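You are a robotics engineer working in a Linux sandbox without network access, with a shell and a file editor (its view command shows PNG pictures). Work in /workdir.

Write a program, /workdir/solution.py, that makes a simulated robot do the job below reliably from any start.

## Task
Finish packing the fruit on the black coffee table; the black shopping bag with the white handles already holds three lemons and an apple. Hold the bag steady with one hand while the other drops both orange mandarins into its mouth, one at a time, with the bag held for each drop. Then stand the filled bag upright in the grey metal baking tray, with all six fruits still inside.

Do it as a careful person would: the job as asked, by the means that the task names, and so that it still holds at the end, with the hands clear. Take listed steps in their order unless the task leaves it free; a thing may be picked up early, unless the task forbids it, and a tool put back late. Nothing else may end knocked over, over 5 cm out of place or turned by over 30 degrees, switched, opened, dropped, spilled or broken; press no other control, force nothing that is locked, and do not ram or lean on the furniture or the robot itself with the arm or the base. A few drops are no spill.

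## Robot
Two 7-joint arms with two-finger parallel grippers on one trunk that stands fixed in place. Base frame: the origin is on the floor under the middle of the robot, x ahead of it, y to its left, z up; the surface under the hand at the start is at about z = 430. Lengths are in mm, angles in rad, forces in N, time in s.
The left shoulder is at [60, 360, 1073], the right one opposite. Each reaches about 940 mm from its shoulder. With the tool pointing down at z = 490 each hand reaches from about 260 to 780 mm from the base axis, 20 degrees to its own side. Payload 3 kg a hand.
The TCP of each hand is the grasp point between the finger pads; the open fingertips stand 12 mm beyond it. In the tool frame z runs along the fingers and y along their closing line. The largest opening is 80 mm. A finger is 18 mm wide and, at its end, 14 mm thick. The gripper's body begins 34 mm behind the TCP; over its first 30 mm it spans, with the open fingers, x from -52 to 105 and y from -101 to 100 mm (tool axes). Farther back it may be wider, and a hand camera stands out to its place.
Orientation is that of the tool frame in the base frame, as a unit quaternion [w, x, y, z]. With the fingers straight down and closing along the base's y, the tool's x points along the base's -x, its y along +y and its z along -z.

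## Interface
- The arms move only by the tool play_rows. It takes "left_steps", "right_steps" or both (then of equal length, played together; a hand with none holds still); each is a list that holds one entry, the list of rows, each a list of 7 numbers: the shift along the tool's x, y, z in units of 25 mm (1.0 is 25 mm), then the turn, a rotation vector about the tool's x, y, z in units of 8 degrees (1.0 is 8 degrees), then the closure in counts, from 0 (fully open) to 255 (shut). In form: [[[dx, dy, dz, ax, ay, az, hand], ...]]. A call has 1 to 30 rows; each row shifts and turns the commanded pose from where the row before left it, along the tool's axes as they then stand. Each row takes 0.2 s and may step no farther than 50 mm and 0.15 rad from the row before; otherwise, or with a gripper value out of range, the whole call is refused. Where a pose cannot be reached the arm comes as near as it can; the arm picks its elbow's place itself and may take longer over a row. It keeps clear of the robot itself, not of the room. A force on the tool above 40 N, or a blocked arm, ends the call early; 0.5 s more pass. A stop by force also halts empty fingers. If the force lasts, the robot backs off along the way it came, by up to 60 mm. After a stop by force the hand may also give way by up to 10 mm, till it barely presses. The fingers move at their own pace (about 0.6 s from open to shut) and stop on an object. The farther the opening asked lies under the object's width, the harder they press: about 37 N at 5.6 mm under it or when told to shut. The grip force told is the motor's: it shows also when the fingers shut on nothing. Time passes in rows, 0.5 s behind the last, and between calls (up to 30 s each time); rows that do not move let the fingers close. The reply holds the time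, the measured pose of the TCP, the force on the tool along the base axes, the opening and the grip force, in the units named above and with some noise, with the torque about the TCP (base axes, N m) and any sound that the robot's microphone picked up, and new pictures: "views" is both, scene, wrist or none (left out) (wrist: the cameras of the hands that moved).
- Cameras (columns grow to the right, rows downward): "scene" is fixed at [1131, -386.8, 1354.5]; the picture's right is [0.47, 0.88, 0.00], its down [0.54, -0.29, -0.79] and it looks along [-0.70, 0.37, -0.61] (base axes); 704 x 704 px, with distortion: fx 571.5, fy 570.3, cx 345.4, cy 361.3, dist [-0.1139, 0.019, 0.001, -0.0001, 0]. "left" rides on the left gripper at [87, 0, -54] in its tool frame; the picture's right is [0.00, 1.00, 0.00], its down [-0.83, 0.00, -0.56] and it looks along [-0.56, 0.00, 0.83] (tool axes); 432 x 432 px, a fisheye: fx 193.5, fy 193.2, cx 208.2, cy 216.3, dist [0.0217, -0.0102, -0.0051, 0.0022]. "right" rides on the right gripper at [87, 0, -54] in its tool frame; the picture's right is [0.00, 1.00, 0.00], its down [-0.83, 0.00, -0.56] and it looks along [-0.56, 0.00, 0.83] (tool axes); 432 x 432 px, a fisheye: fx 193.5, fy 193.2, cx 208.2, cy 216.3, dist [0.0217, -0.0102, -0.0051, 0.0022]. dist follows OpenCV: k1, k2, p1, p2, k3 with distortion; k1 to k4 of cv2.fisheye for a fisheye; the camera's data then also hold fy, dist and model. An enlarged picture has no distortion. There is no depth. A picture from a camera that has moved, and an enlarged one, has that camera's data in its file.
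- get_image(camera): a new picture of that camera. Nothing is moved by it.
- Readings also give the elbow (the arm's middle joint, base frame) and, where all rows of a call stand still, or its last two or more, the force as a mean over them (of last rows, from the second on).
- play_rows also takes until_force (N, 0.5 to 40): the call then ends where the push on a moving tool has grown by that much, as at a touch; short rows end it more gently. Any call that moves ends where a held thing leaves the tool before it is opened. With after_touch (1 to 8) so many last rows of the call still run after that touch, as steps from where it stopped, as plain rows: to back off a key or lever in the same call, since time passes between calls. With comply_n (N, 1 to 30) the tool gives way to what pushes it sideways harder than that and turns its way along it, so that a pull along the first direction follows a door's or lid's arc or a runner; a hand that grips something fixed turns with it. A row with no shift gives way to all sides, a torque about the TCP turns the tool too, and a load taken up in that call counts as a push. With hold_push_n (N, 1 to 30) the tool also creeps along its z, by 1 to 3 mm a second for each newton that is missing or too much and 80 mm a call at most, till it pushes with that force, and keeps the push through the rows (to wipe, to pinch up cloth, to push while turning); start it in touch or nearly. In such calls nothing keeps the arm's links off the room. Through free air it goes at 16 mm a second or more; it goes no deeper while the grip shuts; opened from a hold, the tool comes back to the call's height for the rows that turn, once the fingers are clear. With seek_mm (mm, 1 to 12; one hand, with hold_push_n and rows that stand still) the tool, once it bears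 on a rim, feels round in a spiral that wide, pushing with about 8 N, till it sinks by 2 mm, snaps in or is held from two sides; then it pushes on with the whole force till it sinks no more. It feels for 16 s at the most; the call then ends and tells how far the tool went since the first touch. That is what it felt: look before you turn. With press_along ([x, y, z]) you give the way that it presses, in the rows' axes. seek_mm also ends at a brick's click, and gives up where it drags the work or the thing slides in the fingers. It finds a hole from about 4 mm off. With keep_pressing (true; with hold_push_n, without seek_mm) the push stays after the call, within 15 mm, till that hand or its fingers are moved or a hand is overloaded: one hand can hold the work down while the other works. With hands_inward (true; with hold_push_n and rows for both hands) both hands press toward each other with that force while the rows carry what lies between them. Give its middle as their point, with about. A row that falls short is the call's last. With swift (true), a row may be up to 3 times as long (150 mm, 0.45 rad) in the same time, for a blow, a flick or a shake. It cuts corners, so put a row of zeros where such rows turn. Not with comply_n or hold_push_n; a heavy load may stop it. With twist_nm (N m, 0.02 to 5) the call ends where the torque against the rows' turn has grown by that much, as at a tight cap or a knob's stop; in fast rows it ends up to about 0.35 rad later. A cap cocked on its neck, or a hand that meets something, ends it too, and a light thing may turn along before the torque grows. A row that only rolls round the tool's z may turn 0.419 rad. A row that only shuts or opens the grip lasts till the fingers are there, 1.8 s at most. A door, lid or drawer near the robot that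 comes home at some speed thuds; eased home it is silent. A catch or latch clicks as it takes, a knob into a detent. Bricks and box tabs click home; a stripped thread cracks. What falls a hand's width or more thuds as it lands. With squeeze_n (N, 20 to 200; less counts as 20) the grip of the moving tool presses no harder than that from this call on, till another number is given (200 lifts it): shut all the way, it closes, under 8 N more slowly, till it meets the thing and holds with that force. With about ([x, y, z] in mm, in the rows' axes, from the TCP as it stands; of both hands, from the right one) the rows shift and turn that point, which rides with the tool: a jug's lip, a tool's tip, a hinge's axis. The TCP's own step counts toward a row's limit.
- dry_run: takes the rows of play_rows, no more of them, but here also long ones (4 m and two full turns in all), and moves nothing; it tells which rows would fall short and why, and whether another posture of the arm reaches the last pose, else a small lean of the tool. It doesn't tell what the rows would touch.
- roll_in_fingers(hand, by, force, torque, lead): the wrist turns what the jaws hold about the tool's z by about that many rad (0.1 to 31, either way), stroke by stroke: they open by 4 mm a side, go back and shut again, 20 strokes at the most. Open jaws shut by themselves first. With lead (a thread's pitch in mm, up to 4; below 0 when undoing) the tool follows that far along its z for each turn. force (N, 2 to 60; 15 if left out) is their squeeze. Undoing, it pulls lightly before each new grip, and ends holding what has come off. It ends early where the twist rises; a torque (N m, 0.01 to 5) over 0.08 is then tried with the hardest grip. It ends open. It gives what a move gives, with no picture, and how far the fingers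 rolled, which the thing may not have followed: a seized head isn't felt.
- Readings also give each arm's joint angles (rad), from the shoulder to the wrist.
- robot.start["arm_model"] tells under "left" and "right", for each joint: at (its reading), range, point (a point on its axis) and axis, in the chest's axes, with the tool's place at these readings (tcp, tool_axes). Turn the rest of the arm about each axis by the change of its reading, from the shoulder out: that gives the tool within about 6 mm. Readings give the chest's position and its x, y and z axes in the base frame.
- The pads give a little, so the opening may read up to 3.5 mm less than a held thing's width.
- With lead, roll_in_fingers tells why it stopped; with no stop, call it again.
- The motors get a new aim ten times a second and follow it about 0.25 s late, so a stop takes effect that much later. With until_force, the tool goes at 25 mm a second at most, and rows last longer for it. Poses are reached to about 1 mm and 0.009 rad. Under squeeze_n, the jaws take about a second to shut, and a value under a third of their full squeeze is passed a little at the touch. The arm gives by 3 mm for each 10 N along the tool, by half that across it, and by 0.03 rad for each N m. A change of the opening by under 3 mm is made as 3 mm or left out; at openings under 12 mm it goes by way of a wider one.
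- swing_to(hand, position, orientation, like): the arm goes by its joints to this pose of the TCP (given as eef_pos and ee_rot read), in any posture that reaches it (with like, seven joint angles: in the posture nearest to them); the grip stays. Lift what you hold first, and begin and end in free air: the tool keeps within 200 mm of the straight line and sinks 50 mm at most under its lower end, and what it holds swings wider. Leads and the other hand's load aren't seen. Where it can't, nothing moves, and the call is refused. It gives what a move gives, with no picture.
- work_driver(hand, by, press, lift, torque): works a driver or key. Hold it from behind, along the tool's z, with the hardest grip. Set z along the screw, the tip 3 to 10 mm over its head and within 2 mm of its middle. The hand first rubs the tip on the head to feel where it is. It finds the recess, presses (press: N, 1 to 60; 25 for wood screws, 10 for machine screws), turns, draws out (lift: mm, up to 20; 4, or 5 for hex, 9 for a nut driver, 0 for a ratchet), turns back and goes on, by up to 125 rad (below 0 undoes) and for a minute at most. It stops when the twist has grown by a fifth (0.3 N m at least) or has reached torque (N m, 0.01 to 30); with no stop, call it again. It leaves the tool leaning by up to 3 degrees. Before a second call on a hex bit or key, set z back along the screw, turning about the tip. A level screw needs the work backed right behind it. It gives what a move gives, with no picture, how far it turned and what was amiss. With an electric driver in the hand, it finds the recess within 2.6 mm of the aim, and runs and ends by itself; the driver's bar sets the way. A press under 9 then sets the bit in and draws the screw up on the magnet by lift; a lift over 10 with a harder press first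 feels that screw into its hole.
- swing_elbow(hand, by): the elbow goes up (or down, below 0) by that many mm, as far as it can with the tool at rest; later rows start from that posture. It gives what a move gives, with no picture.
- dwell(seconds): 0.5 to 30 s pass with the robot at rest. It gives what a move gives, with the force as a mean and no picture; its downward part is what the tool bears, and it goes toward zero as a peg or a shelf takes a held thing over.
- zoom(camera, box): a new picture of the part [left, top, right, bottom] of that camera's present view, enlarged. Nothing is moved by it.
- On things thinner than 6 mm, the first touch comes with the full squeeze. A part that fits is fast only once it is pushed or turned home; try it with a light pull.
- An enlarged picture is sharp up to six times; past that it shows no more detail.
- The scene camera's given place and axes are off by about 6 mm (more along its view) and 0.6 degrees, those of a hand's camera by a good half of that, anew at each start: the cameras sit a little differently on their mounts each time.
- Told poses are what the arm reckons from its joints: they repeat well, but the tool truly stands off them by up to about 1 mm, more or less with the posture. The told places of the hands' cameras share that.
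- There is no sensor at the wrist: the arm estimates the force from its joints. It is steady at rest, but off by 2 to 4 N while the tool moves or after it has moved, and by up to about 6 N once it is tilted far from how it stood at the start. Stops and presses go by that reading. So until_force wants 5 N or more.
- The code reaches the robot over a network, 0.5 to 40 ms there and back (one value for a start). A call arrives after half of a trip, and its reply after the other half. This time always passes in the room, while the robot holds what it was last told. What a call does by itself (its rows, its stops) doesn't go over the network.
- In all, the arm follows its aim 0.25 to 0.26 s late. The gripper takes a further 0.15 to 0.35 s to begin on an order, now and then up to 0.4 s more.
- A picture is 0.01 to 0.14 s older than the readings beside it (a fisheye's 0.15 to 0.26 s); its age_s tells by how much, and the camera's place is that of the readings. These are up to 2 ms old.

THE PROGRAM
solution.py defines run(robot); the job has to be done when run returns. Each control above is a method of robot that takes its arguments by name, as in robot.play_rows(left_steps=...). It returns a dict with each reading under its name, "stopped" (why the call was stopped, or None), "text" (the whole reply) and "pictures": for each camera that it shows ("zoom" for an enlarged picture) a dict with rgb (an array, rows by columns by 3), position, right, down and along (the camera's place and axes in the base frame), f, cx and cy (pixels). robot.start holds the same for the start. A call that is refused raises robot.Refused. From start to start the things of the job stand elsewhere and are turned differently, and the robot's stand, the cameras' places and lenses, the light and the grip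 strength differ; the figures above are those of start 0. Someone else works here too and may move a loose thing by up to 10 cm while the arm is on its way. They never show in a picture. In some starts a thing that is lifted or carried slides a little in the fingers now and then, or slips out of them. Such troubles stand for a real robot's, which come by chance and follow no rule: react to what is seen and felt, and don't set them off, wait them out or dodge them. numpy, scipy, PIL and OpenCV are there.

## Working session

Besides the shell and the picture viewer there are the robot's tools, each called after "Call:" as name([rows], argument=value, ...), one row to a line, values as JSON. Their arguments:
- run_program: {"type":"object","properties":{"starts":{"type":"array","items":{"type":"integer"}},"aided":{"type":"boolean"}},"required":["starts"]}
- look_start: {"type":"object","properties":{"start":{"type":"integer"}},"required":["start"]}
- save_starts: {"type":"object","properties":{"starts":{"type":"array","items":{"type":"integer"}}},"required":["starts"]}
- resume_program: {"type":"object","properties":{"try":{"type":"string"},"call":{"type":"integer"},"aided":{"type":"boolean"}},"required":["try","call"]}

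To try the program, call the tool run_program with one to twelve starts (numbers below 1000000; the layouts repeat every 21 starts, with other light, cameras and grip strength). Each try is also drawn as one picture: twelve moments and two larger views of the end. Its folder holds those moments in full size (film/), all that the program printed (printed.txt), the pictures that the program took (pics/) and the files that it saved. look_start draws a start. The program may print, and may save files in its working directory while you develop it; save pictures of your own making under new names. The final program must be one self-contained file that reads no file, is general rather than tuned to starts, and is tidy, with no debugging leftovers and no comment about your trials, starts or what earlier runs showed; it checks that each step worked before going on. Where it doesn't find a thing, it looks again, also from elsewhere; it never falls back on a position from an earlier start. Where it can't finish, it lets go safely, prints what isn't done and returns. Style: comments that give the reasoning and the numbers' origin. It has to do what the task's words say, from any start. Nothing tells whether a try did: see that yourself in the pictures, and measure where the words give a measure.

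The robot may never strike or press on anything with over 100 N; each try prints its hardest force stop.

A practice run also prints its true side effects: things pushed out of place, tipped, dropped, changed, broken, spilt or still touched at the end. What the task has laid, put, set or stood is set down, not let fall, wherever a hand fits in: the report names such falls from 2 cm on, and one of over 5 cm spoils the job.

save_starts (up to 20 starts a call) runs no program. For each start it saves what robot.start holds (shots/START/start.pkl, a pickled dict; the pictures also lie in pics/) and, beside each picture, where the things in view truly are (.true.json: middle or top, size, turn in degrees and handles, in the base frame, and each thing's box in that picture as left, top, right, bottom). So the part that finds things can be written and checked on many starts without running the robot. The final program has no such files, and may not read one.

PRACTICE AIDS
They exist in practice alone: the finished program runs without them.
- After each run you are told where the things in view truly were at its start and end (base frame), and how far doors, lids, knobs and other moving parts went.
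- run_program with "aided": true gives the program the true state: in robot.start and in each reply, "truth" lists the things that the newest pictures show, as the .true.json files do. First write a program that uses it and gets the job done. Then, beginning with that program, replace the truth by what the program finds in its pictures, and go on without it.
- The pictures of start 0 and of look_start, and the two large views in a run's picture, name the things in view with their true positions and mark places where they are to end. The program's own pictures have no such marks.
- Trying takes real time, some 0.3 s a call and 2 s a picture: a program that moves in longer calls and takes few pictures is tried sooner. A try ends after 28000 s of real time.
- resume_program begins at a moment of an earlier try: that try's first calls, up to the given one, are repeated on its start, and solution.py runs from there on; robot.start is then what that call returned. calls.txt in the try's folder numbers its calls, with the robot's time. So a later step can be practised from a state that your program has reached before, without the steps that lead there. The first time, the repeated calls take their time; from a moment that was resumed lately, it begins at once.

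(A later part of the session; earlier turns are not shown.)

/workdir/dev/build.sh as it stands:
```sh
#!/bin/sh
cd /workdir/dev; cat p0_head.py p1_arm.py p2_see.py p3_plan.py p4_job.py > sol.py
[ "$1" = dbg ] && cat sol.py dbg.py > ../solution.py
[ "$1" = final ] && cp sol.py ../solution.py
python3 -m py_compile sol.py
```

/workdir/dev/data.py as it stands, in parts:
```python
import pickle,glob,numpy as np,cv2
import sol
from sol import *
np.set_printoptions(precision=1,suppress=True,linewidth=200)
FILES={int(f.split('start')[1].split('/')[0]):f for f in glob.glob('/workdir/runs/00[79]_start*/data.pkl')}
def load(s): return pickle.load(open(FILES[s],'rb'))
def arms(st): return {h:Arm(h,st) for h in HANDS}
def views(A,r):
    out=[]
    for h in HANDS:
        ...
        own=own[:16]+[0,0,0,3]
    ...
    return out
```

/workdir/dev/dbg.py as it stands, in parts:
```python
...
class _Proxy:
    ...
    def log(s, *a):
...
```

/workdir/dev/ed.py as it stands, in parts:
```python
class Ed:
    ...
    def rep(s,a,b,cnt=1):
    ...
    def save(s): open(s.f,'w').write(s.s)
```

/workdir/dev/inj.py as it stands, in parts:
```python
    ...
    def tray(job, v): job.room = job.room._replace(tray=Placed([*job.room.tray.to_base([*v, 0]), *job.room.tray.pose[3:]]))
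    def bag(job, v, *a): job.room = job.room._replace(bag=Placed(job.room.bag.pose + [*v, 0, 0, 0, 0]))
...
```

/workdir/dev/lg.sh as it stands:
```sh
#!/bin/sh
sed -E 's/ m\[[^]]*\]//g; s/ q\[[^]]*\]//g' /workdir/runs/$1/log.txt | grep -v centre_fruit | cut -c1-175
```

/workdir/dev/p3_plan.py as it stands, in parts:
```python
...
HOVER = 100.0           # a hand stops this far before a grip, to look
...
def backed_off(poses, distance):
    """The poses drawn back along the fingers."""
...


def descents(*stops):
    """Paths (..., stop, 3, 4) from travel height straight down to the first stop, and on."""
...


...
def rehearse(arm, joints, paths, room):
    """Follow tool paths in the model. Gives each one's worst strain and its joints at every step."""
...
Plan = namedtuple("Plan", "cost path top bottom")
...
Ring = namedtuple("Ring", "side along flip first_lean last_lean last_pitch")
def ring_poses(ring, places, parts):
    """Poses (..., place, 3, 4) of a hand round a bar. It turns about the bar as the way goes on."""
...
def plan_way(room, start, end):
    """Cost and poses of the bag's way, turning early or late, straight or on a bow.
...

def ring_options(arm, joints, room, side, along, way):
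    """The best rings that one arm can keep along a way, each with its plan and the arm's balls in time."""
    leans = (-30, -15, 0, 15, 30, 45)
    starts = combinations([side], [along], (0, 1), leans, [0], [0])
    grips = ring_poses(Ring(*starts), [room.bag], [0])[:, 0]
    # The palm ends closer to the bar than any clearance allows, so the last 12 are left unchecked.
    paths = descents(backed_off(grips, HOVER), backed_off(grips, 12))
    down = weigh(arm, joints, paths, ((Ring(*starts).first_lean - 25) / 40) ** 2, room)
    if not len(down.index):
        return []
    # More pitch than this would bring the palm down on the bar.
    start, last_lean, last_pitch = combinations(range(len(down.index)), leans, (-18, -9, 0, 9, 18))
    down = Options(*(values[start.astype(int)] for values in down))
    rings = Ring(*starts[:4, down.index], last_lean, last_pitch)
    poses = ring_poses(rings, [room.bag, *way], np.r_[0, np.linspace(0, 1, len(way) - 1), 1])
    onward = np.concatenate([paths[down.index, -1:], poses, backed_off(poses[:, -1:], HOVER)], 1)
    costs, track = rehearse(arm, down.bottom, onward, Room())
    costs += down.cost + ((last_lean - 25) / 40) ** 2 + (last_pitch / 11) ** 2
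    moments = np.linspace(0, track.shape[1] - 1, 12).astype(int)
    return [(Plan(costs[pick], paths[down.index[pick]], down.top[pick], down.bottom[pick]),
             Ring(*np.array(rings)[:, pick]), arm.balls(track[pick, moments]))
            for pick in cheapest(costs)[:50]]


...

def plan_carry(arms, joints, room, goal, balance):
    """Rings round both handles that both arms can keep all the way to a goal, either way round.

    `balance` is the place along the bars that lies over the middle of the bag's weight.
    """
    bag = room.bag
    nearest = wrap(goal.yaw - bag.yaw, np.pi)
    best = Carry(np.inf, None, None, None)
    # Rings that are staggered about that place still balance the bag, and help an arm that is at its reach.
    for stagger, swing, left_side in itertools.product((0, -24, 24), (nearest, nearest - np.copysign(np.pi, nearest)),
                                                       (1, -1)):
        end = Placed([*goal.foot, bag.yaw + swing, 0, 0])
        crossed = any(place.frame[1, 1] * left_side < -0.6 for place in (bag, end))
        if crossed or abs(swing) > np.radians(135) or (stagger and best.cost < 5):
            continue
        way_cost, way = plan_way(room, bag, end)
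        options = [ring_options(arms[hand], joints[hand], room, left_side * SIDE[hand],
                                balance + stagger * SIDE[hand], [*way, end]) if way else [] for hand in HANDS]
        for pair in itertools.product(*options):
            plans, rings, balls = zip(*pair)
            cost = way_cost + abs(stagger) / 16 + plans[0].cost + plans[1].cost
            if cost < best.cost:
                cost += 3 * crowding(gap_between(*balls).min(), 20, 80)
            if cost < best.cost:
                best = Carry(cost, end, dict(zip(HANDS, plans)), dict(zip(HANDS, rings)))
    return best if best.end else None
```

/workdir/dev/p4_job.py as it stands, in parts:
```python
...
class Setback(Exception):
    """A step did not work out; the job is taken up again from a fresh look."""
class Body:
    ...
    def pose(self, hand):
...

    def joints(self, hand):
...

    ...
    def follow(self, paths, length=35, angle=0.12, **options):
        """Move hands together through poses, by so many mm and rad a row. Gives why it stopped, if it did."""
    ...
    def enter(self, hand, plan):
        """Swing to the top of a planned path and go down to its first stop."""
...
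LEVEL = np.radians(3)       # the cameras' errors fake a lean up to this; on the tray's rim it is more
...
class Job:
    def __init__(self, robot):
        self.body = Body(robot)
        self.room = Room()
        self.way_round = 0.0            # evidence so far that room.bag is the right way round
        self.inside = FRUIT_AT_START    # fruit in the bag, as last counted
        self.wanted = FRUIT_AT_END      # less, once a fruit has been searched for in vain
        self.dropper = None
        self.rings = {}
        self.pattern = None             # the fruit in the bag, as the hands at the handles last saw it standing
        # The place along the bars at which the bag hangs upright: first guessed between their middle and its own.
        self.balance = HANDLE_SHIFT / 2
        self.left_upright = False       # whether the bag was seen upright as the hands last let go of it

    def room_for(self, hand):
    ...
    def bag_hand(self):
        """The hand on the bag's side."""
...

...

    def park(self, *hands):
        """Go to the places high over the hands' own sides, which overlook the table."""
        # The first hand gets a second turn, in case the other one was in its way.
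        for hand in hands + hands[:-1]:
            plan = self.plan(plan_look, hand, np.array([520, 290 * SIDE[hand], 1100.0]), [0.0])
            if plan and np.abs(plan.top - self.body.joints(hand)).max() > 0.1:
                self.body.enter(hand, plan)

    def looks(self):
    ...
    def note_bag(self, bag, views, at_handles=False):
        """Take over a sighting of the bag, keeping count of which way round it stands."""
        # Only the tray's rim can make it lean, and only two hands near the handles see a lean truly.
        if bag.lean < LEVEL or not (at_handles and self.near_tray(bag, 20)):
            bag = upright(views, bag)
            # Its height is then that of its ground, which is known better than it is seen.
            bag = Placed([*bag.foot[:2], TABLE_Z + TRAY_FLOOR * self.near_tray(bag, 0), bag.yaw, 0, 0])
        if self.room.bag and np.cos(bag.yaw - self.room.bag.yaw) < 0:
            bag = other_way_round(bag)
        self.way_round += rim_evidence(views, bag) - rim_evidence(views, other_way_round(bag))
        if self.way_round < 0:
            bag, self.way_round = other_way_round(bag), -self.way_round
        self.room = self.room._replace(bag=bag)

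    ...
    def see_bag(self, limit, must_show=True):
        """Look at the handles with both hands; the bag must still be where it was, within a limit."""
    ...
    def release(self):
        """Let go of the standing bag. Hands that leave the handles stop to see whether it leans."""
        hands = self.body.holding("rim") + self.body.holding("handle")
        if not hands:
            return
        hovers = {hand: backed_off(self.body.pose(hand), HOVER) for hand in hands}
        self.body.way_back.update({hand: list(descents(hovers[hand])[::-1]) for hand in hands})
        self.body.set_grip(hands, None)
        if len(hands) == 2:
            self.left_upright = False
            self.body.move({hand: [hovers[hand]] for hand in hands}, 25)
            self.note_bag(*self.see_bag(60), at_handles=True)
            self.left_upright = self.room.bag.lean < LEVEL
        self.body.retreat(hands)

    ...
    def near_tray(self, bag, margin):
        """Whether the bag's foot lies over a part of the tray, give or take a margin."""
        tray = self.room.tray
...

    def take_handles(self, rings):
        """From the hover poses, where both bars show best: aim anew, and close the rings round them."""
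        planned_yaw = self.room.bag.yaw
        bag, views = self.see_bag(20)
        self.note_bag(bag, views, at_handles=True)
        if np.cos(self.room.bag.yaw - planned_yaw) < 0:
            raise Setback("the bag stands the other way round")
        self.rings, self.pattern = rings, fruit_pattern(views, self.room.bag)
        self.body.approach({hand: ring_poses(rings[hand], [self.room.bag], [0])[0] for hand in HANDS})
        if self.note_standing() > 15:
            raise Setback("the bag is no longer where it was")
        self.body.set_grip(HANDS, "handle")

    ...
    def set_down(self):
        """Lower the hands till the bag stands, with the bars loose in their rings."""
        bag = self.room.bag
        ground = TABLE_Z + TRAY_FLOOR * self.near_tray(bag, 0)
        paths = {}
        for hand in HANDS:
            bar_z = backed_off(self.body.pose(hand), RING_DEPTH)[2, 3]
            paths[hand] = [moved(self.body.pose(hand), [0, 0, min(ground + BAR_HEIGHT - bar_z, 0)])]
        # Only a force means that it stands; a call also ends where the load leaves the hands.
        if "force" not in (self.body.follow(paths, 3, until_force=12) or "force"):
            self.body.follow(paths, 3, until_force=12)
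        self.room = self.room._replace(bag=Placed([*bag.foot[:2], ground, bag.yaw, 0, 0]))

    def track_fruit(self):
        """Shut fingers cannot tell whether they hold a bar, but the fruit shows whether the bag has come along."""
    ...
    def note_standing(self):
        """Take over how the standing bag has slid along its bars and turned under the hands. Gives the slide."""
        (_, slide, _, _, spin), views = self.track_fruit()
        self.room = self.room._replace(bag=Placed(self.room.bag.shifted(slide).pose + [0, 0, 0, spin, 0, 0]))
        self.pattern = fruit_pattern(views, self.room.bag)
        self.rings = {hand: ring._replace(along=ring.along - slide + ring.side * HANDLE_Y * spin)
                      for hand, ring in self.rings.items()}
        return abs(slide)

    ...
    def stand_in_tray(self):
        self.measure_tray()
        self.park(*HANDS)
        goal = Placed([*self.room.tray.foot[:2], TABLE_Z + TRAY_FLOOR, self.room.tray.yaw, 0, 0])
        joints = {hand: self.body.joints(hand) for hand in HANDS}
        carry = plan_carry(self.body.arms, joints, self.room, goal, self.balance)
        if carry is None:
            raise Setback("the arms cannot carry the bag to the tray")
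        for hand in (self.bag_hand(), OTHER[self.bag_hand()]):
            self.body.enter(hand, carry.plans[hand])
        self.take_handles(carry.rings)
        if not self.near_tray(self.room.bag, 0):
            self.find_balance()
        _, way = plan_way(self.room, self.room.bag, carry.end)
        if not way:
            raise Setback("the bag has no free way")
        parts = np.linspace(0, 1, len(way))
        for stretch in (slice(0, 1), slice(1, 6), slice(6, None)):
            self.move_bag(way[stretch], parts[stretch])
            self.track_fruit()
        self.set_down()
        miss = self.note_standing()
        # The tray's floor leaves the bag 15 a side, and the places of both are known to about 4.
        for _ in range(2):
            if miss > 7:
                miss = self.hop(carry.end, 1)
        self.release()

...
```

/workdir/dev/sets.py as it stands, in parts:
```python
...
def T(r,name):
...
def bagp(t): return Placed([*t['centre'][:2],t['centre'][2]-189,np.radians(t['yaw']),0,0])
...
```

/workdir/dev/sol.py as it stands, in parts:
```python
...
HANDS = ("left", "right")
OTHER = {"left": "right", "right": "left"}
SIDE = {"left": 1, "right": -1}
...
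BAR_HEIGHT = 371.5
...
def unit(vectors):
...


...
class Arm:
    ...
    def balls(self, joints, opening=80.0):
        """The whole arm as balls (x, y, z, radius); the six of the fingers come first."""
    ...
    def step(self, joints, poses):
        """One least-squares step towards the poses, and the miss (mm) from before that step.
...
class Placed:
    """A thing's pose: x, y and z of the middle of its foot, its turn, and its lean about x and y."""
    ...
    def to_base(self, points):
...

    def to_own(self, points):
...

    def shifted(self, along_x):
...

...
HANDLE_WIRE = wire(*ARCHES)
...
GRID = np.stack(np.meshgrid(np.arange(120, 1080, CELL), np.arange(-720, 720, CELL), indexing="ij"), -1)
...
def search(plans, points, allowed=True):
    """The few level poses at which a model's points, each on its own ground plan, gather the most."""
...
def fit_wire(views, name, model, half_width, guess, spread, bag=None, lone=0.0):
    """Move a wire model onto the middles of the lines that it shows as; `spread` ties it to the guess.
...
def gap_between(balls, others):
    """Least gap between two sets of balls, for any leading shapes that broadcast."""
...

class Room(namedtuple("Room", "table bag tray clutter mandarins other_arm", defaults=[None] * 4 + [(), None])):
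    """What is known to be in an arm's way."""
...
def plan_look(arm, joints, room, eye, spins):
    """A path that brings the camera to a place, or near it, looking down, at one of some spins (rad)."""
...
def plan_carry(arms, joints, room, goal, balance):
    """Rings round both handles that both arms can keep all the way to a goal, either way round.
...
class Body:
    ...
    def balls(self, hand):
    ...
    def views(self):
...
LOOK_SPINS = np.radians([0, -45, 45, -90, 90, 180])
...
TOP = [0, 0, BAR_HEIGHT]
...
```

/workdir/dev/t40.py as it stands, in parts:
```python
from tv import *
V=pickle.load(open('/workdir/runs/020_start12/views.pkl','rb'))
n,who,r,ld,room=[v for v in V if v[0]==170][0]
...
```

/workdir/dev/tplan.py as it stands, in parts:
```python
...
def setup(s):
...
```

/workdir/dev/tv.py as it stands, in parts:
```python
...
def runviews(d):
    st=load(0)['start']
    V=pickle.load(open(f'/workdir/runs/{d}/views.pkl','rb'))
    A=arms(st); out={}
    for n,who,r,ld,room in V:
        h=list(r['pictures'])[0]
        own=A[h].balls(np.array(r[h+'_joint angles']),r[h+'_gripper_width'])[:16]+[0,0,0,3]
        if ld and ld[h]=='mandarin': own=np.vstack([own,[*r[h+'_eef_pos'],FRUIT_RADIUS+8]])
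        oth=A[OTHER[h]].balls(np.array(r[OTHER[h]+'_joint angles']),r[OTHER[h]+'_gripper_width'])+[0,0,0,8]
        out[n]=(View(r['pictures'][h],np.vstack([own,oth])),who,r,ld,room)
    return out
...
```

```bash
cd /workdir/dev; ./lg.sh 018_start36 | awk '/^191 /{f=1} f' | grep -v "get_i\|retreat" | head -70 | cut -c1-150; cat ../runs/018_start36/printed.txt | head; ./lg.sh 020_start20 | grep -n "" | sed -n '/plan_carry/,$p' | head -75 | cut -c1-170
```

```text
191 swing_to enter<stand_in_tray<advance REFUSED it found no way there; nothing moved
193 t320 swing enter<park<looks<survey<advance  | r [565, -290, 1008] w80.1 F[0, -2, 2] dq0.01 dp0.2 
     find_bag ([592.3, -208.6, 435.7, 92.5, 1.9], 0.58, 24)
196 t323 swing enter<look_from<looks<survey<advance  | l [652, 32, 930] w80.1 F[0, 0, -1] dq0.01 dp0.3 
197 t323 play_ enter<look_from<looks<survey<advance  | l [652, 33, 908] w80.1 F[-2, -2, 1] 
200 t327 swing enter<park<looks<survey<advance  | l [565, 291, 1008] w80.1 F[0, -1, 0] dq0.01 dp0.6 
     find_bag ([611.5, -182.6, 436.8, -87.2, 2.4], 0.88, 24)
     upright [602.0, -191.8, 434.0, -87.8, 0.0]
     find_tray ([612.0, -207.9, 430.1, -87.5, 0.0], 1.0, 16)
     find_mandarins []
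201 t330 swing enter<look_from<look_into_bag<advance  | r [648, -209, 930] w80.1 F[0, 0, -1] dq0.00 dp0.8 
202 t331 play_ enter<look_from<look_into_bag<advance  | r [648, -210, 844] w80.1 F[-1, -1, 1] 
205 t334 swing enter<park<look_into_bag<advance  | r [566, -290, 1007] w80.1 F[-1, -1, 1] dq0.02 dp1.3 
     find_bag ([605.9, -232.1, 443.1, 92.3, 2.5], 0.75, 24)
SETBACK the bag is no longer where it was
     find_bag ([590.7, -214.5, 436.8, 93.0, 1.1], 0.62, 24)
208 t338 swing enter<look_from<looks<survey<advance  | l [652, 32, 929] w80.1 F[-2, -1, 0] dq0.01 dp1.0 
209 t338 play_ enter<look_from<looks<survey<advance  | l [652, 31, 910] w80.1 F[-3, -2, 0] 
212 t341 swing enter<park<looks<survey<advance  | l [565, 291, 1008] w80.1 F[-1, -2, 0] dq0.03 dp0.7 
     find_bag ([620.2, -187.6, 439.6, -86.4, 3.8], 0.92, 24)
     upright [602.0, -192.1, 435.9, -87.7, 0.0]
     find_tray ([612.2, -209.0, 430.1, -87.3, 0.0], 1.0, 16)
     find_mandarins []
213 t345 swing enter<look_from<look_into_bag<advance  | r [648, -211, 930] w80.1 F[-1, 1, -1] dq0.00 dp0.9 
214 t346 play_ enter<look_from<look_into_bag<advance  | r [648, -209, 843] w80.1 F[-2, 0, 0] 
217 t350 swing enter<park<look_into_bag<advance  | r [565, -290, 1008] w80.1 F[-1, 0, 1] dq0.02 dp0.5 
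     find_bag ([615.9, -229.4, 446.6, 92.8, 3.7], 0.79, 24)
SETBACK the bag is no longer where it was
     find_bag ([589.6, -214.0, 437.0, 92.3, 1.2], 0.62, 24)
220 t353 swing enter<look_from<looks<survey<advance  | l [652, 31, 930] w80.1 F[-3, -1, 2] dq0.01 dp0.6 
221 t354 play_ enter<look_from<looks<survey<advance  | l [652, 32, 908] w80.1 F[-3, -1, 0] 
224 t356 swing enter<park<looks<survey<advance  | l [565, 290, 1008] w80.1 F[-1, 0, 1] dq0.01 dp0.3 
     find_bag ([612.7, -202.0, 438.4, 93.1, 2.4], 0.92, 24)
     upright [602.6, -209.6, 436.8, 92.5, 0.0]
     find_tray ([610.9, -210.3, 430.1, -87.3, 0.0], 1.0, 15)
     find_mandarins []
225 t360 swing enter<look_from<look_into_bag<advance  | r [648, -210, 930] w80.1 F[-2, -1, 1] dq0.01 dp0.8 
226 t361 play_ enter<look_from<look_into_bag<advance  | r [648, -209, 844] w80.1 F[-1, -1, 2] 
229 t364 swing enter<park<look_into_bag<advance  | r [565, -290, 1008] w80.1 F[0, -1, 0] dq0.02 dp0.4 
     find_bag ([629.4, -235.3, 449.8, 93.0, 6.5], 0.83, 24)
     upright [597.1, -221.0, 437.7, 92.0, 0.0]
     count_fruit 6
     stands_in_tray (np.True_, [597.1, -221.0, 434.0, 92.0, 0.0], [596.9, -209.3, 429.8, -86.8, 0.0])
cpu 41
Setback: it found no way there; nothing moved
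Setback: the bag is no longer where it was
Setback: the bag is no longer where it was
Done: the bag stands in the tray with all its fruit.
138:     plan_carry (3.9, [490.3, -284.2, 434.0, -0.5, 0.0], [[1.0, 4.5, 0.0, 30.0, 30.0, 0.0], [-1.0, 4.5, 0.0, 15.0, 30.0, 0.0]])
139:88 t161 swing enter<stand_in_tray<advance  | l [454, 407, 930] w79.9 F[1, 1, 1] dq0.04 dp0.4 
140:89 t162 play_ enter<stand_in_tray<advance  | l [455, 407, 871] w79.9 F[-1, 0, 2] 
141:90 t164 swing enter<stand_in_tray<advance  | r [452, 90, 930] w79.9 F[1, -2, 0] dq0.03 dp0.7 
142:91 t165 play_ enter<stand_in_tray<advance  | r [453, 91, 879] w79.9 F[0, -1, 0] 
143:92 t165 get_i view<views<see_bag<take_handles<stand_in_tra  left 
144:93 t165 get_i view<views<see_bag<take_handles<stand_in_tra  right 
145:     find_bag ([453.0, 246.0, 430.2, -0.9, 1.6], 0.88, 24)
146:     note_bag ([445.7, 240.6, 430.0, -1.0, 0.0], 21.1, [490.3, -284.2, 428.3, -0.5, 0.0])
147:94 t166 play_ approach<take_handles<stand_in_tray<advance  | l [453, 393, 844] w79.9 F[1, 2, 3] | r [448, 99, 850] w79.9 F[-1, 0, 0] 
148:95 t170 play_ approach<take_handles<stand_in_tray<advance  | l [453, 359, 785] w79.9 F[0, 1, 1] | r [448, 118, 782] w79.9 F[0, -1, 0] 
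149:96 t170 get_i view<views<track_fruit<note_standing<take_ha  left 
150:97 t170 get_i view<views<track_fruit<note_standing<take_ha  right 
151:     fruit_drift [0.81, 2.0, 2.0, -5.0, 1.0]
152:98 t175 play_ set_grip<take_handles<stand_in_tray<advance  | l [452, 359, 785] w0.0 F[0, 2, 1] | r [448, 117, 782] w0.0 F[0, -1, -1] 
153:99 t176 play_ move_bag<mb<hop<find_balance<stand_in_tray<a  | l [452, 359, 811] w0.0 F[2, 3, -5] | r [447, 117, 808] w0.0 F[0, -2, -4] 
154:100 t176 get_i view<views<track_fruit<hop<find_balance<stan  left 
155:101 t176 get_i view<views<track_fruit<hop<find_balance<stan  right 
156:     fruit_drift [0.98, -14.0, 2.0, -5.0, 0.0]
157:102 t180 play_ set_down<hop<find_balance<stand_in_tray<adva  | l [453, 359, 784] w0.0 F[0, 0, 2] | r [448, 117, 784] w0.0 F[0, -2, 0] 
158:103 t180 get_i view<views<track_fruit<note_standing<hop<fin  left 
159:104 t180 get_i view<views<track_fruit<note_standing<hop<fin  right 
160:     fruit_drift [0.98, -4.0, -4.0, 0.0, 1.0]
161:105 t183 play_ move_bag<mb<stand_in_tray<advance  | l [452, 358, 815] w0.0 F[0, 4, -3] | r [448, 117, 813] w0.0 F[0, -3, -5] 
162:106 t183 get_i view<views<track_fruit<stand_in_tray<advance  left 
163:107 t183 get_i view<views<track_fruit<stand_in_tray<advance  right 
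164:     fruit_drift [0.97, -6.0, 2.0, -5.0, 1.0]
165:108 t190 play_ move_bag<mb<stand_in_tray<advance  | l [476, 97, 818] w0.0 F[1, 7, -2] | r [470, -143, 817] w0.0 F[0, -7, -4] 
166:109 t190 get_i view<views<track_fruit<stand_in_tray<advance  left 
167:110 t190 get_i view<views<track_fruit<stand_in_tray<advance  right 
168:     fruit_drift [0.95, -6.0, 2.0, -5.0, 1.0]
169:111 t198 play_ move_bag<mb<stand_in_tray<advance  | l [502, -167, 815] w0.0 F[2, 6, -2] | r [492, -404, 815] w0.0 F[-1, -6, -5] 
170:112 t198 get_i view<views<track_fruit<stand_in_tray<advance  left 
171:113 t198 get_i view<views<track_fruit<stand_in_tray<advance  right 
172:     fruit_drift [0.87, -6.0, 2.0, -10.0, 1.0]
173:114 t202 play_ set_down<stand_in_tray<advance  | l [503, -167, 796] w0.0 F[1, 3, 2] | r [492, -401, 796] w0.0 F[-1, 0, 0] STOP stopped in row 9 (right hand): the forc
174:115 t202 get_i view<views<track_fruit<note_standing<stand_i  left 
175:116 t202 get_i view<views<track_fruit<note_standing<stand_i  right 
176:     fruit_drift [0.7, -4.0, -4.0, 10.0, 1.0]
177:117 t206 play_ set_grip<release<stand_in_tray<advance  | l [502, -167, 797] w79.9 F[1, 2, 2] | r [492, -401, 796] w79.9 F[-1, -1, -2] 
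178:118 t208 play_ release<stand_in_tray<advance  | l [504, -118, 882] w79.9 F[2, 0, 1] | r [492, -451, 882] w79.9 F[0, -2, -2] 
179:119 t208 get_i view<views<see_bag<release<stand_in_tray<adv  left 
180:120 t208 get_i view<views<see_bag<release<stand_in_tray<adv  right 
181:     find_bag ([482.1, -284.1, 441.9, -2.4, 2.7], 1.0, 24)
182:     note_bag ([482.9, -263.7, 434.0, -1.3, 0.0], 23.6, [490.3, -284.2, 428.3, -0.5, 0.0])
183:121 t209 play_ retreat<release<stand_in_tray<advance  | l [503, -118, 930] w79.9 F[1, 1, 0] | r [491, -452, 930] w79.9 F[-2, -2, -1] 
184:122 t212 swing enter<park<looks<survey<advance  | l [565, 291, 1008] w79.9 F[0, 2, 2] dq0.01 dp0.7 
185:123 t215 swing enter<park<looks<survey<advance  | r [565, -290, 1008] w79.9 F[0, -2, 0] dq0.02 dp0.7 
186:124 t215 get_i view<looks<survey<advance  left 
187:125 t215 get_i view<looks<survey<advance  right 
188:     find_mandarins []
189:126 t216 swing enter<look_from<look_into_bag<advance  | r [528, -264, 930] w79.9 F[1, -2, -1] dq0.00 dp0.5 
190:127 t217 play_ enter<look_from<look_into_bag<advance  | r [528, -264, 844] w79.9 F[1, -2, 0] 
191:128 t217 get_i view<look_from<look_into_bag<advance  right 
192:129 t219 play_ retreat<look_from<look_into_bag<advance  | r [528, -264, 931] w79.9 F[0, -2, -1] 
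193:130 t220 swing enter<park<look_into_bag<advance  | r [566, -290, 1008] w79.9 F[0, -2, -1] dq0.02 dp0.7 
194:     find_bag ([484.9, -291.4, 438.7, -2.1, 3.9], 1.0, 24)
195:     count_fruit 5
196:cpu 41
```

```bash
cd /workdir/dev; cat > t41.py <<'E'
import glob,re,numpy as np
for f in sorted(glob.glob('/workdir/runs/0[12][890]_start*/log.txt')):
    if '/010' in f: continue
    L=open(f).read().split('\n'); out=[]; ctx=''; tr=''; last=None
    for i,l in enumerate(L):
        if re.match(r'\d+ t\d+ ',l):
            ctx=l.split()[3] if len(l.split())>3 else ''
            m=re.search(r's\[([^]]*)\]',l)
            if m: tr=m.group(1).split(', ')
            if ctx.startswith('set_down'): out.append('SD'+('!' if 'STOP' in l else ''))
        if 'find_bag' in l and ('see_bag<take' in ctx or 'see_bag<release' in ctx):
            v=re.findall(r'-?\d+\.\d+',l); out.append(('T' if 'take' in ctx else 'R')+f'(z{v[2]} l{v[4]} true{tr[2] if tr else ""},{tr[4] if tr else ""})')
        if 'fruit_drift' in l and 'note_standing' in ctx:
            v=re.findall(r'-?\d+\.\d+',l); out.append('dz%d'%float(v[3]))
    print(f.split('/')[3],' '.join(out)[:250])
E
python3 t41.py
```

```text
018_start25 T(z424.3 l2.0 true619,0) SD SD R(z425.5 l2.0 true619,0) T(z426.3 l2.2 true619,0) SD SD R(z426.6 l0.9 true623,0)
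018_start26 T(z440.1 l0.5 true619,0) SD SD R(z440.1 l1.2 true623,0)
018_start27 T(z431.5 l0.8 true619,0) SD SD R(z434.4 l0.4 true623,0)
018_start31 T(z430.1 l0.6 true619,0) SD SD R(z433.4 l2.0 true623,0)
018_start34 T(z432.2 l0.9 true619,0) SD SD R(z430.3 l0.5 true623,0)
018_start36 T(z422.6 l2.1 true619,0) SD SD R(z430.3 l1.2 true623,0)
018_start37 T(z426.3 l2.3 true619,0) SD SD SD R(z421.6 l3.4 true619,0) T(z425.0 l3.0 true619,0) T(z426.0 l2.8 true619,0) T(z425.4 l2.2 true619,0) T(z425.0 l2.5 true619,0) SD SD R(z423.0 l3.9 true619,0) T(z426.1 l1.2 true619,0) T(z426.9 l2.2 true619,0) T(z426.3 l
018_start42 
019_start42 T(z430.5 l0.8 true619,0) SD SD R(z435.5 l1.1 true623,0)
019_start43 T(z423.5 l1.4 true619,0) SD SD R(z428.3 l2.4 true623,0)
019_start45 T(z426.1 l2.2 true619,0) SD SD R(z429.9 l0.6 true623,0)
019_start51 T(z428.1 l1.8 true619,0) SD SD R(z433.7 l1.4 true623,0)
019_start53 T(z430.2 l2.0 true619,0) SD SD SD R(z433.0 l1.6 true623,0)
019_start54 T(z431.9 l2.5 true619,0) SD SD R(z430.0 l0.9 true623,0)
019_start56 T(z426.7 l1.0 true619,0) SD SD SD R(z429.9 l0.8 true623,0)
019_start62 T(z435.7 l2.7 true619,0) SD SD R(z438.9 l0.4 true623,0)
020_start1 T(z428.8 l0.4 true619,0) T(z429.4 l1.2 true619,0) dz0 SD dz0 SD dz0 R(z435.4 l0.8 true623,0)
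020_start12 T(z427.3 l1.9 true619,0) dz0 SD dz0 SD dz0 SD! R(z436.4 l3.6 true630,4) T(z439.8 l3.6 true630,4) dz0 SD dz0 SD dz0 R(z436.4 l2.2 true623,0)
020_start20 T(z430.2 l1.6 true619,0) dz-5 SD dz0 SD! dz10 R(z441.9 l2.7 true619,0)
020_start3 T(z427.1 l2.0 true619,0) dz0 SD dz0 SD dz10 SD R(z441.8 l5.5 true631,5) T(z437.4 l6.1 true631,5) T(z439.7 l5.8 true631,5) dz-5 SD dz-5 R(z433.4 l2.2 true623,0)
```

```bash
cd /workdir/dev; cat > t42.py <<'E'
from sets import *
import re
rows=[]
for f in sorted(glob.glob('/workdir/runs/01[689]_start*/views.pkl')+glob.glob('/workdir/runs/020_start*/views.pkl')):
    name=f.split('/')[3]; V=runviews(name); ns=sorted(V)
    take=[n for n in ns if 'see_bag<take' in V[n][1] or 'see_bag<stand' in V[n][1]][:2]
    if len(take)<2: continue
    top=[n for n in ns if n<take[0] and 'look_into_bag' in V[n][1]][-1:]
    sur=[n for n in ns if n<take[0] and V[n][1].startswith('view<looks<survey')][-2:]
    t=[T(V[n][2],'shopping bag') for n in ns if n<=take[1] and 'truth' in V[n][2] and T(V[n][2],'shopping bag')]
    if not t or not top: continue
    tb=bagp(t[-1]); g=Placed(V[take[0]][4][1]); g=Placed([*g.foot,g.yaw,0,0])
    def err(ns,zs=15):
        vs=[V[n][0] for n in ns]
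        p=fit_wire(vs,'white',HANDLE_WIRE,7,g,[60,60,zs,.3,1e-4,1e-4]).placed
        return g.to_own(p.to_base(TOP))[:2]-g.to_own(tb.to_base(TOP))[:2]
    e=[err(take),err(take,.01),err(top+sur),err(top+sur,.01),err(take+top+sur),err(take+top+sur,.01)]
    rows.append(np.ravel(e)); print(name,np.round(np.ravel(e),1))
rows=np.array(rows); print('mean',rows.mean(0)); print('sd',rows.std(0)); print('max',np.abs(rows).max(0))
for a,b in ((0,4),(2,4),(2,6),(0,6)):
    m=(rows[:,a:a+2]+rows[:,b:b+2])/2; print(a,b,m.mean(0),m.std(0),np.abs(m).max(0))
E
python3 t42.py
```

```text
018_start25 [10.2  3.7  9.4  3.1 -0.9 -4.5 -1.2 -4.8  0.1 -2.4 -0.  -2.1]
018_start26 [ -9.1  -3.7 -11.8  -3.5   0.3  -3.9   0.7  -2.8   0.2  -3.6   0.2  -2.9]
018_start27 [2.1 1.1 2.5 1.  7.1 0.1 7.9 1.2 7.  1.7 6.4 1.4]
018_start31 [ 2.5  0.5  2.3  0.6  4.8 -0.   6.   3.   4.3  0.5  3.2  0.6]
018_start34 [ 3.9  2.6  3.6  2.6  0.6 -1.9  0.3 -1.8  1.4 -0.3  1.6  1.1]
018_start36 [-0.1 -1.6 -1.  -2.3  7.   1.1  6.6  0.9  6.  -0.6  6.1 -0.7]
018_start37 [2.6 3.8 2.4 4.1 5.9 4.6 5.2 4.4 4.9 4.5 4.8 4. ]
019_start42 [-0.5 -0.8 -0.5 -1.1  0.7 -2.4  0.9 -1.9  0.3 -1.2  0.5 -1.1]
019_start43 [-0.1 -3.5  0.6 -3.4  2.2 -1.2  2.  -1.6  1.8 -2.5  1.8 -2.6]
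019_start45 [3.4 1.5 3.8 1.4 3.2 2.2 3.5 2.4 2.9 1.7 3.6 1.6]
019_start51 [-0.3  4.1 -0.3  4.2  0.   4.1  1.2  3.2 -0.3  3.6  0.4  4.4]
019_start53 [-2.9 -1.2 -2.6 -1.3 -2.9 -0.9 -3.1 -1.4 -2.9 -1.2 -3.2 -1.3]
019_start54 [ 3.7  4.3  2.5  3.9 -0.8 -1.  -1.  -1.2 -0.8  2.  -0.7  2.6]
019_start56 [0.2 2.1 0.4 2.4 0.4 2.9 1.4 3.7 0.5 2.3 0.9 2.6]
019_start62 [-4.4  2.7 -4.3  4.2 -0.2 -2.   0.7 -1.8 -0.3 -1.5 -0.8  0.7]
020_start1 [ 57.1 -56.9  51.8 -59.   34.  -57.9  43.1 -60.8  47.6 -57.4  47.2 -57.5]
020_start12 [ 8.8  3.2  8.6  2.7  3.  -2.5  3.7 -1.9  3.7  1.7  4.1  1.8]
020_start20 [ 2.4 -3.4  2.8 -3.5  6.2 -5.   6.7 -4.2  5.4 -3.8  4.9 -3.4]
020_start3 [ 1.3 -1.   2.4 -0.7  1.6  0.2  1.6 -0.5  1.7 -0.5  1.5 -1.2]
mean [ 4.3 -2.2  3.8 -2.4  3.8 -3.6  4.5 -3.5  4.4 -3.   4.3 -2.7]
sd [13.1 13.2 12.1 13.6  7.7 13.1  9.5 13.8 10.5 13.  10.4 13.1]
max [57.1 56.9 51.8 59.  34.  57.9 43.1 60.8 47.6 57.4 47.2 57.5]
0 4 [ 4.  -2.9] [10.2 13. ] [45.6 57.4]
2 4 [ 3.8 -3. ] [ 9.6 13.3] [42.9 58.4]
2 6 [ 4.2 -2.9] [10.6 13.6] [47.5 59.9]
0 6 [ 4.4 -2.9] [11.1 13.4] [50.1 58.9]
```

```bash
cd /workdir/dev; cat tplan3.py | head -40; cat > t43.py <<'E'
from tv import *
import time
A=arms(load(0)['start'])
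def report(h,J,top,R):
    q=J[h]+np.linspace(0,1,21)[:,None]*(top-J[h]); b=A[h].balls(q)
    tcp=(b[:,0,:3]+b[:,1,:3])/2; line=unit(tcp[-1]-tcp[0]); d=tcp-tcp[0]; dev=np.linalg.norm(d-np.outer(d@line,line),axis=1)
    print(h,'from',J[h].round(2),'to',top.round(2)); print(' gap',gap_between(b,R.other_arm).round(),'\n dev',dev.max().round(),'sink',(min(tcp[0,2],tcp[-1,2])-tcp[:,2].min()).round())
np.set_printoptions(precision=2)
V=pickle.load(open('/workdir/runs/020_start12/views.pkl','rb'))
n,who,r,ld,room=[v for v in V if v[0]==170][0]
J={h:np.array(r[h+'_joint angles']) for h in HANDS}
R=Room(Placed(room[0]),Placed(room[1]),Placed(room[2]),np.full(GRID.shape[:2],400.),[],A['left'].balls(J['left']))
p=plan_look(A['right'],J['right'],R,R.bag.to_base([0,0,BAR_HEIGHT+130]),LOOK_SPINS); report('right',J,p.top,R)
V=pickle.load(open('/workdir/runs/018_start36/views.pkl','rb'))
n,who,r,ld,room=[v for v in V if v[0]==186][0]
P={'left':np.array([0.08, 0.3, 0.04, 1.8, 0.05, 1.6, 0.1]),'right':np.array([0.08, 0.3, 0.04, 1.8, 0.05, 1.6, 0.1])}
R=Room(Placed(room[0]),Placed(room[1]),Placed([596.9,-209.3,430,np.radians(-86.8),0,0]),np.full(GRID.shape[:2],400.),[],None)
c=plan_carry(A,P,R,Placed([596.9,-209.3,434,np.radians(-86.8),0,0]),11.76); print(c.rings, c.plans['right'].top, c.plans['left'].path[0][:,3])
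q=c.plans['right'].top[None]
for _ in range(6): q,m=A['right'].step(q,c.plans['right'].path[1][None])
report('left',P,c.plans['left'].top,R._replace(other_arm=A['right'].balls(q[0])))
E
python3 t43.py
```

```text
from tplan import *
for s in map(int,sys.argv[1:]):
    room,A,Q=setup(s); t=time.time(); room=room._replace(mandarins=[])
    c=plan_carry(A,Q,room,Placed([*room.tray.foot[:2],434,room.tray.yaw,0,0]),0)
    if c: print(s,'carry %.1f'%c.cost,'swing %.0f'%np.degrees(c.end.yaw-room.bag.yaw),'way %.1f'%plan_way(room,room.bag,c.end)[0],[('%.1f'%c.plans[h].cost,np.array(c.rings[h]).astype(int).tolist()) for h in HANDS],'%.1fs'%(time.time()-t))
    else: print(s,'carry NONE')
right from [0.06 0.29 0.06 1.8  0.04 1.6  0.11] to [-0.35  0.43  0.31  1.87  0.25  1.3   0.62]
 gap [56. 56. 55. 55. 54. 53. 53. 53. 54. 55. 56. 56. 56. 56. 56. 56. 56. 56. 56. 56. 56.] 
 dev 4.0 sink 0.0
{'left': Ring(side=np.float64(1.0), along=np.float64(11.76), flip=np.float64(1.0), first_lean=np.float64(30.0), last_lean=np.float64(45.0), last_pitch=np.float64(0.0)), 'right': Ring(side=np.float64(-1.0), along=np.float64(11.76), flip=np.float64(0.0), first_lean=np.float64(15.0), last_lean=np.float64(15.0), last_pitch=np.float64(0.0))} [ 0.13  0.91  0.36  1.04 -0.26  1.49 -1.44] [ 434.97 -222.24  930.  ]
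left from [0.08 0.3  0.04 1.8  0.05 1.6  0.1 ] to [ 1.49  0.62 -0.47  1.7  -0.35  0.83  0.09]
 gap [209. 186. 165. 141. 118.  96.  76.  48.  23.   4. -18. -41. -46. -46. -47. -28. -14.  -7. -33. -49. -45.] 
 dev 77.0 sink 1.0
```

```bash
cd /workdir/dev; cat ed.py; cat tplan.py | head -30; mkdir -p old/c21; cp p*.py old/c21/; cat > e50.py <<'E'
from ed import Ed
e=Ed('p4_job.py')
e.rep('''    def park(self, *hands):
        """Go to the places high over the hands' own sides, which overlook the table."""
        # The first hand gets a second turn, in case the other one was in its way.
        for hand in hands + hands[:-1]:
            plan = self.plan(plan_look, hand, np.array([520, 290 * SIDE[hand], 1100.0]), [0.0])
            if plan and np.abs(plan.top - self.body.joints(hand)).max() > 0.1:
                self.body.enter(hand, plan)
''','''    def go_aside(self, hand, x=520, y=290):
        """Go high over the hand's own side, where it overlooks the table. Gives whether there was a way."""
        plan = self.plan(plan_look, hand, np.array([x, y * SIDE[hand], 1100.0]), [0.0])
        if plan and np.abs(plan.top - self.body.joints(hand)).max() > 0.1:
            self.body.enter(hand, plan)
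        return bool(plan)

    def park(self, *hands):
        for hand in hands:
            # An arm that reaches far across is boxed in by the other one, which then makes way.
            if not self.go_aside(hand) and self.body.load[OTHER[hand]] != "rim":
                self.go_aside(OTHER[hand], 380, 680)
                self.go_aside(hand)
                self.go_aside(OTHER[hand])
''')
e.rep('''        self.left_upright = False       # whether the bag was seen upright as the hands last let go of it
''','''        self.on_rim = False             # whether the bag stood too high when it was last set down
        self.left_upright = False       # whether it was seen upright as the hands last let go of it
''')
e.rep('''        if bag.lean < LEVEL or not (at_handles and self.near_tray(bag, 20)):
''','''        if not (at_handles and self.near_tray(bag, 20) and (self.on_rim or bag.lean > LEVEL)):
''')
e.rep('''            self.left_upright = self.room.bag.lean < LEVEL
''','''            self.left_upright = not self.on_rim and self.room.bag.lean < LEVEL
''')
e.rep('''        planned_yaw = self.room.bag.yaw
        bag, views = self.see_bag(20)
        self.note_bag(bag, views, at_handles=True)
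        if np.cos(self.room.bag.yaw - planned_yaw) < 0:
            raise Setback("the bag stands the other way round")
''','''        from_above = self.room.bag
        bag, views = self.see_bag(20)
        self.note_bag(bag, views, at_handles=True)
        bag = self.room.bag
        if np.cos(bag.yaw - from_above.yaw) < 0:
            raise Setback("the bag stands the other way round")
        # Along the bars these slanted views are no better than the one from above, so both count alike.
        self.room = self.room._replace(bag=bag.shifted(bag.to_own(from_above.to_base(TOP))[0] / 2))
''')
e.rep('''            self.body.follow(paths, 3, until_force=12)
        self.room = self.room._replace(bag=Placed([*bag.foot[:2], ground, bag.yaw, 0, 0]))
''','''            self.body.follow(paths, 3, until_force=12)
        # The tray's rim stands 14 over its floor, and the rings take up 7 of that.
        self.on_rim = any(self.body.pose(hand)[2, 3] > paths[hand][0][2, 3] + 5 for hand in HANDS)
        self.room = self.room._replace(bag=Placed([*bag.foot[:2], ground, bag.yaw, 0, 0]))
''')
e.rep('''        (_, slide, _, _, spin), views = self.track_fruit()
''','''        (_, slide, _, rise, spin), views = self.track_fruit()
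        self.on_rim |= rise > 7
''')
e.rep('''        carry = plan_carry(self.body.arms, joints, self.room, goal, self.balance)
''','''        order = self.bag_hand(), OTHER[self.bag_hand()]
        carry = plan_carry(self.body.arms, joints, order[0], self.room, goal, self.balance)
''')
e.rep('''        for hand in (self.bag_hand(), OTHER[self.bag_hand()]):
''','''        for hand in order:
''')
e.save()
e=Ed('p3_plan.py')
e.rep('''def ring_options(arm, joints, room, side, along, way):
    """The best rings that one arm can keep along a way, each with its plan and the arm's balls in time."""
''','''def ring_options(arm, joints, goes_first, room, side, along, way):
    """The best rings that one arm can keep along a way, each with its plan and the arm's balls in time."""
''')
e.rep('''    onward = np.concatenate([paths[down.index, -1:], poses, backed_off(poses[:, -1:], HOVER)], 1)
    costs, track = rehearse(arm, down.bottom, onward, Room())
''','''    way_up = descents(backed_off(poses[:, -1], HOVER))[:, ::-1]
    costs, track = rehearse(arm, down.bottom, np.concatenate([paths[down.index, -1:], poses, way_up], 1), Room())
''')
e.rep('''    moments = np.linspace(0, track.shape[1] - 1, 12).astype(int)
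    return [(Plan(costs[pick], paths[down.index[pick]], down.top[pick], down.bottom[pick]),
             Ring(*np.array(rings)[:, pick]), arm.balls(track[pick, moments]))
''','''    # The arms swing in one after the other, and then move together.
    swung = np.clip(np.linspace(-0.75, 1, 8) + goes_first, 0, 1)[:, None]
    postures = np.concatenate([joints + swung * (down.top[:, None] - joints),
                               track[:, np.linspace(0, track.shape[1] - 1, 12).astype(int)]], 1)
    return [(Plan(costs[pick], paths[down.index[pick]], down.top[pick], down.bottom[pick]),
             Ring(*np.array(rings)[:, pick]), arm.balls(postures[pick]))
''')
e.rep('def plan_carry(arms, joints, room, goal, balance):','def plan_carry(arms, joints, first_hand, room, goal, balance):')
e.rep('''        options = [ring_options(arms[hand], joints[hand], room, left_side * SIDE[hand],
''','''        options = [ring_options(arms[hand], joints[hand], hand == first_hand, room, left_side * SIDE[hand],
''')
e.save()
E
python3 e50.py; ./build.sh
cat > tplan6.py <<'E'
from tplan import *
import importlib.util
for s in map(int,sys.argv[1:]):
    room,A,Q=setup(s); t=time.time(); room=room._replace(mandarins=[])
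    Q={h:plan_look(A[h],Q[h],Room(),np.array([520,290*SIDE[h],1100.]),[0.]).top for h in HANDS}
    first='right' if room.bag.foot[1]<0 else 'left'
    c=plan_carry(A,Q,first,room,Placed([*room.tray.foot[:2],434,room.tray.yaw,0,0]),4.5)
    if not c: print(s,'carry NONE'); continue
    _,way=plan_way(room,room.bag,c.end); J={}
    for h in HANDS:
        poses=ring_poses(c.rings[h],[room.bag,*way,c.end],np.r_[0,np.linspace(0,1,len(way)),1])
        path=np.concatenate([c.plans[h].path[-1:],poses,descents(backed_off(poses[-1],HOVER))[::-1]])
        J[h]=rehearse(A[h],c.plans[h].bottom[None],path[None],Room())[1][0,-1]
    R=room._replace(bag=c.end); log=[]
    def aside(h,x=520,y=290):
        p=plan_look(A[h],J[h],R._replace(other_arm=A[OTHER[h]].balls(J[OTHER[h]])),np.array([x,y*SIDE[h],1100.]),[0.])
        log.append(h[0]+('o' if y>300 else '')+('%.1f'%p.cost if p else 'X'))
        if p: J[h]=p.top
        return bool(p)
    for h in HANDS:
        if not aside(h): aside(OTHER[h],380,680); aside(h); aside(OTHER[h])
    print(s,'carry %.1f'%c.cost,'swing %.0f'%np.degrees(c.end.yaw-room.bag.yaw),[np.array(c.rings[h]).astype(int).tolist() for h in HANDS],log,'%.1fs'%(time.time()-t),flush=True)
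E
(python3 tplan6.py 0 1 2 3 4 5 6 7 8 9 10 > a.txt &  python3 tplan6.py 11 12 13 14 15 16 17 18 19 20 > b.txt; wait); cat a.txt b.txt
```

```text
class Ed:
    def __init__(s,f): s.f=f; s.s=open(f).read()
    def rep(s,a,b,cnt=1):
        assert s.s.count(a)==cnt,(a,s.s.count(a)); s.s=s.s.replace(a,b)
    def between(s,a,b,new):
        i=s.s.index(a); j=s.s.index(b,i); s.s=s.s[:i]+new+s.s[j:]
    def save(s): open(s.f,'w').write(s.s)
from data import *
import time,sys
def desc(p):
    g=p[-1]; return 'z%s x%s'%((g[:,2]*57).round()[:2],(g[:2,0]).round(1))
def qs(q): return np.array2string(q,precision=1)
def setup(s):
    d=load(s); A=arms(d['start']); T=d['T']; tb=T['shopping bag'][0]; tt=T['baking sheet'][0]
    V=views(A,d['survey']); bag=Placed([*tb['centre'][:2],430,np.radians(tb['yaw']),0,0]); tray=Placed([*tt['centre'][:2],430,np.radians(tt['yaw']+90),0,0])
    ta=find_table(V,bag); ms=[np.array(c) for c in {tuple(t['centre']) for t in T['mandarin']}]
    room=Room(ta,bag,tray,find_clutter(V,ta,bag,tray),ms); r=d['survey']
    return room,A,{h:np.array(r[h+'_joint angles']) for h in HANDS}
if __name__=='__main__':
  for s in map(int,sys.argv[1:]):
    room,A,Q=setup(s); ho='left' if room.bag.foot[1]>0 else 'right'; dr=OTHER[ho]; print('---',s); t0=time.time()
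    def show(name,h,p):
        if p is None: print(' ',name,'NONE'); return
        print(' ',name,'%.1f'%p.cost,p.path[-1][:,3].round(),desc(p.path),qs(p.bottom),'gap %.0f'%room._replace(mandarins=[]).clearance(A[h].balls(p.bottom)))
    hp=plan_hold(A[ho],Q[ho],room._replace(other_arm=A[dr].balls(Q[dr]))); rh=room._replace(other_arm=A[ho].balls(hp.bottom))
    for i,m in enumerate(room.mandarins):
        p=plan_pick(A[dr],Q[dr],rh,m)
        if p is None or p.cost>2.5: show('pick',dr,p); show('  other',ho,plan_pick(A[ho],Q[ho],room._replace(other_arm=A[dr].balls(Q[dr])),m))
        p=plan_drop(A[dr],p.top if p else Q[dr],rh,2*i-1)
        if p is None or p.cost>2.5: show('drop',dr,p)
    t=time.time(); c=plan_carry(A,Q,room._replace(mandarins=[]),Placed([*room.tray.foot[:2],434,room.tray.yaw,0,0]))
    if c: print('  carry %.1f'%c.cost,np.array(plan_carry.info),desc(c.plans['left'].path),'|',desc(c.plans['right'].path),'%.1fs %.1fs'%(t-t0,time.time()-t))
    else: print('  carry NONE')
0 carry 5.1 swing -9 [[1, 4, 0, 45, 30, 0], [-1, 4, 0, 15, 30, 0]] ['l0.2', 'r0.4'] 5.1s
1 carry 3.8 swing 7 [[1, 4, 0, 15, 30, 0], [-1, 4, 0, 30, 30, 0]] ['l0.2', 'r0.3'] 1.8s
2 carry 3.8 swing -7 [[1, 4, 0, 30, 30, 0], [-1, 4, 0, 15, 30, 0]] ['l0.2', 'r0.3'] 2.1s
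3 carry 3.8 swing 0 [[1, 4, 0, 15, 30, 0], [-1, 4, 0, 30, 30, 0]] ['l0.2', 'r0.4'] 1.9s
4 carry 4.7 swing 89 [[1, 4, 1, 0, 0, 0], [-1, 4, 0, 30, 30, 0]] ['l0.9', 'r0.3'] 3.6s
5 carry 4.5 swing 67 [[1, 4, 0, 0, 30, 0], [-1, 4, 0, 30, 15, 0]] ['l0.6', 'r0.3'] 2.9s
6 carry 5.0 swing 84 [[1, 4, 1, 0, 30, 0], [-1, 4, 0, 30, 15, 0]] ['l0.6', 'r0.3'] 11.5s
7 carry 3.8 swing 8 [[1, 4, 0, 30, 30, 0], [-1, 4, 0, 15, 30, 0]] ['l0.2', 'r0.3'] 2.2s
8 carry 3.6 swing 6 [[-1, 4, 1, 30, 30, 0], [1, 4, 1, 15, 30, 0]] ['l0.9', 'r0.2'] 2.2s
9 carry 3.8 swing 0 [[1, 4, 0, 15, 30, 0], [-1, 4, 0, 30, 30, 0]] ['l0.2', 'r0.4'] 2.5s
10 carry 3.8 swing -6 [[1, 4, 0, 30, 30, 0], [-1, 4, 0, 15, 30, 0]] ['l0.2', 'r0.4'] 2.1s
11 carry 3.8 swing 0 [[1, 4, 0, 15, 30, 0], [-1, 4, 0, 30, 30, 0]] ['l0.2', 'r0.4'] 3.0s
12 carry 5.8 swing 96 [[1, 4, 1, -15, 30, 0], [-1, 4, 0, 30, 0, 0]] ['lX', 'ro0.3', 'l0.3', 'r0.2', 'r0.0'] 10.7s
13 carry 11.1 swing 99 [[1, 28, 1, -30, 15, 0], [-1, -19, 0, 30, 30, 0]] ['l0.2', 'r0.4'] 6.9s
14 carry 3.8 swing -15 [[1, 4, 0, 30, 30, 0], [-1, 4, 0, 15, 30, 0]] ['l0.2', 'r0.4'] 2.6s
15 carry 5.5 swing 92 [[1, 4, 1, 0, 30, 9], [-1, 4, 0, 30, 15, 0]] ['l0.5', 'r0.4'] 11.6s
16 carry 3.8 swing 0 [[1, 4, 0, 15, 30, 0], [-1, 4, 0, 15, 30, 0]] ['l0.2', 'r0.3'] 2.9s
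17 carry 8.3 swing 105 [[1, 28, 1, -15, 15, 9], [-1, -19, 0, 30, 15, 0]] ['l2.4', 'r0.4'] 8.4s
18 carry 9.1 swing 102 [[1, 4, 1, -30, 15, 0], [-1, 4, 0, 30, 15, 0]] ['lX', 'ro0.9', 'l0.3', 'r0.2', 'r0.0'] 7.2s
19 carry 7.2 swing -36 [[1, -19, 0, 45, 30, -9], [-1, 28, 0, 15, 30, 0]] ['l0.3', 'r0.3'] 4.8s
20 carry 3.9 swing 0 [[1, 4, 0, 30, 30, 0], [-1, 4, 0, 15, 30, 0]] ['l0.3', 'r0.5'] 2.2s
```

```bash
cd /workdir/dev; ./build.sh dbg
```

```text
(no output)
```

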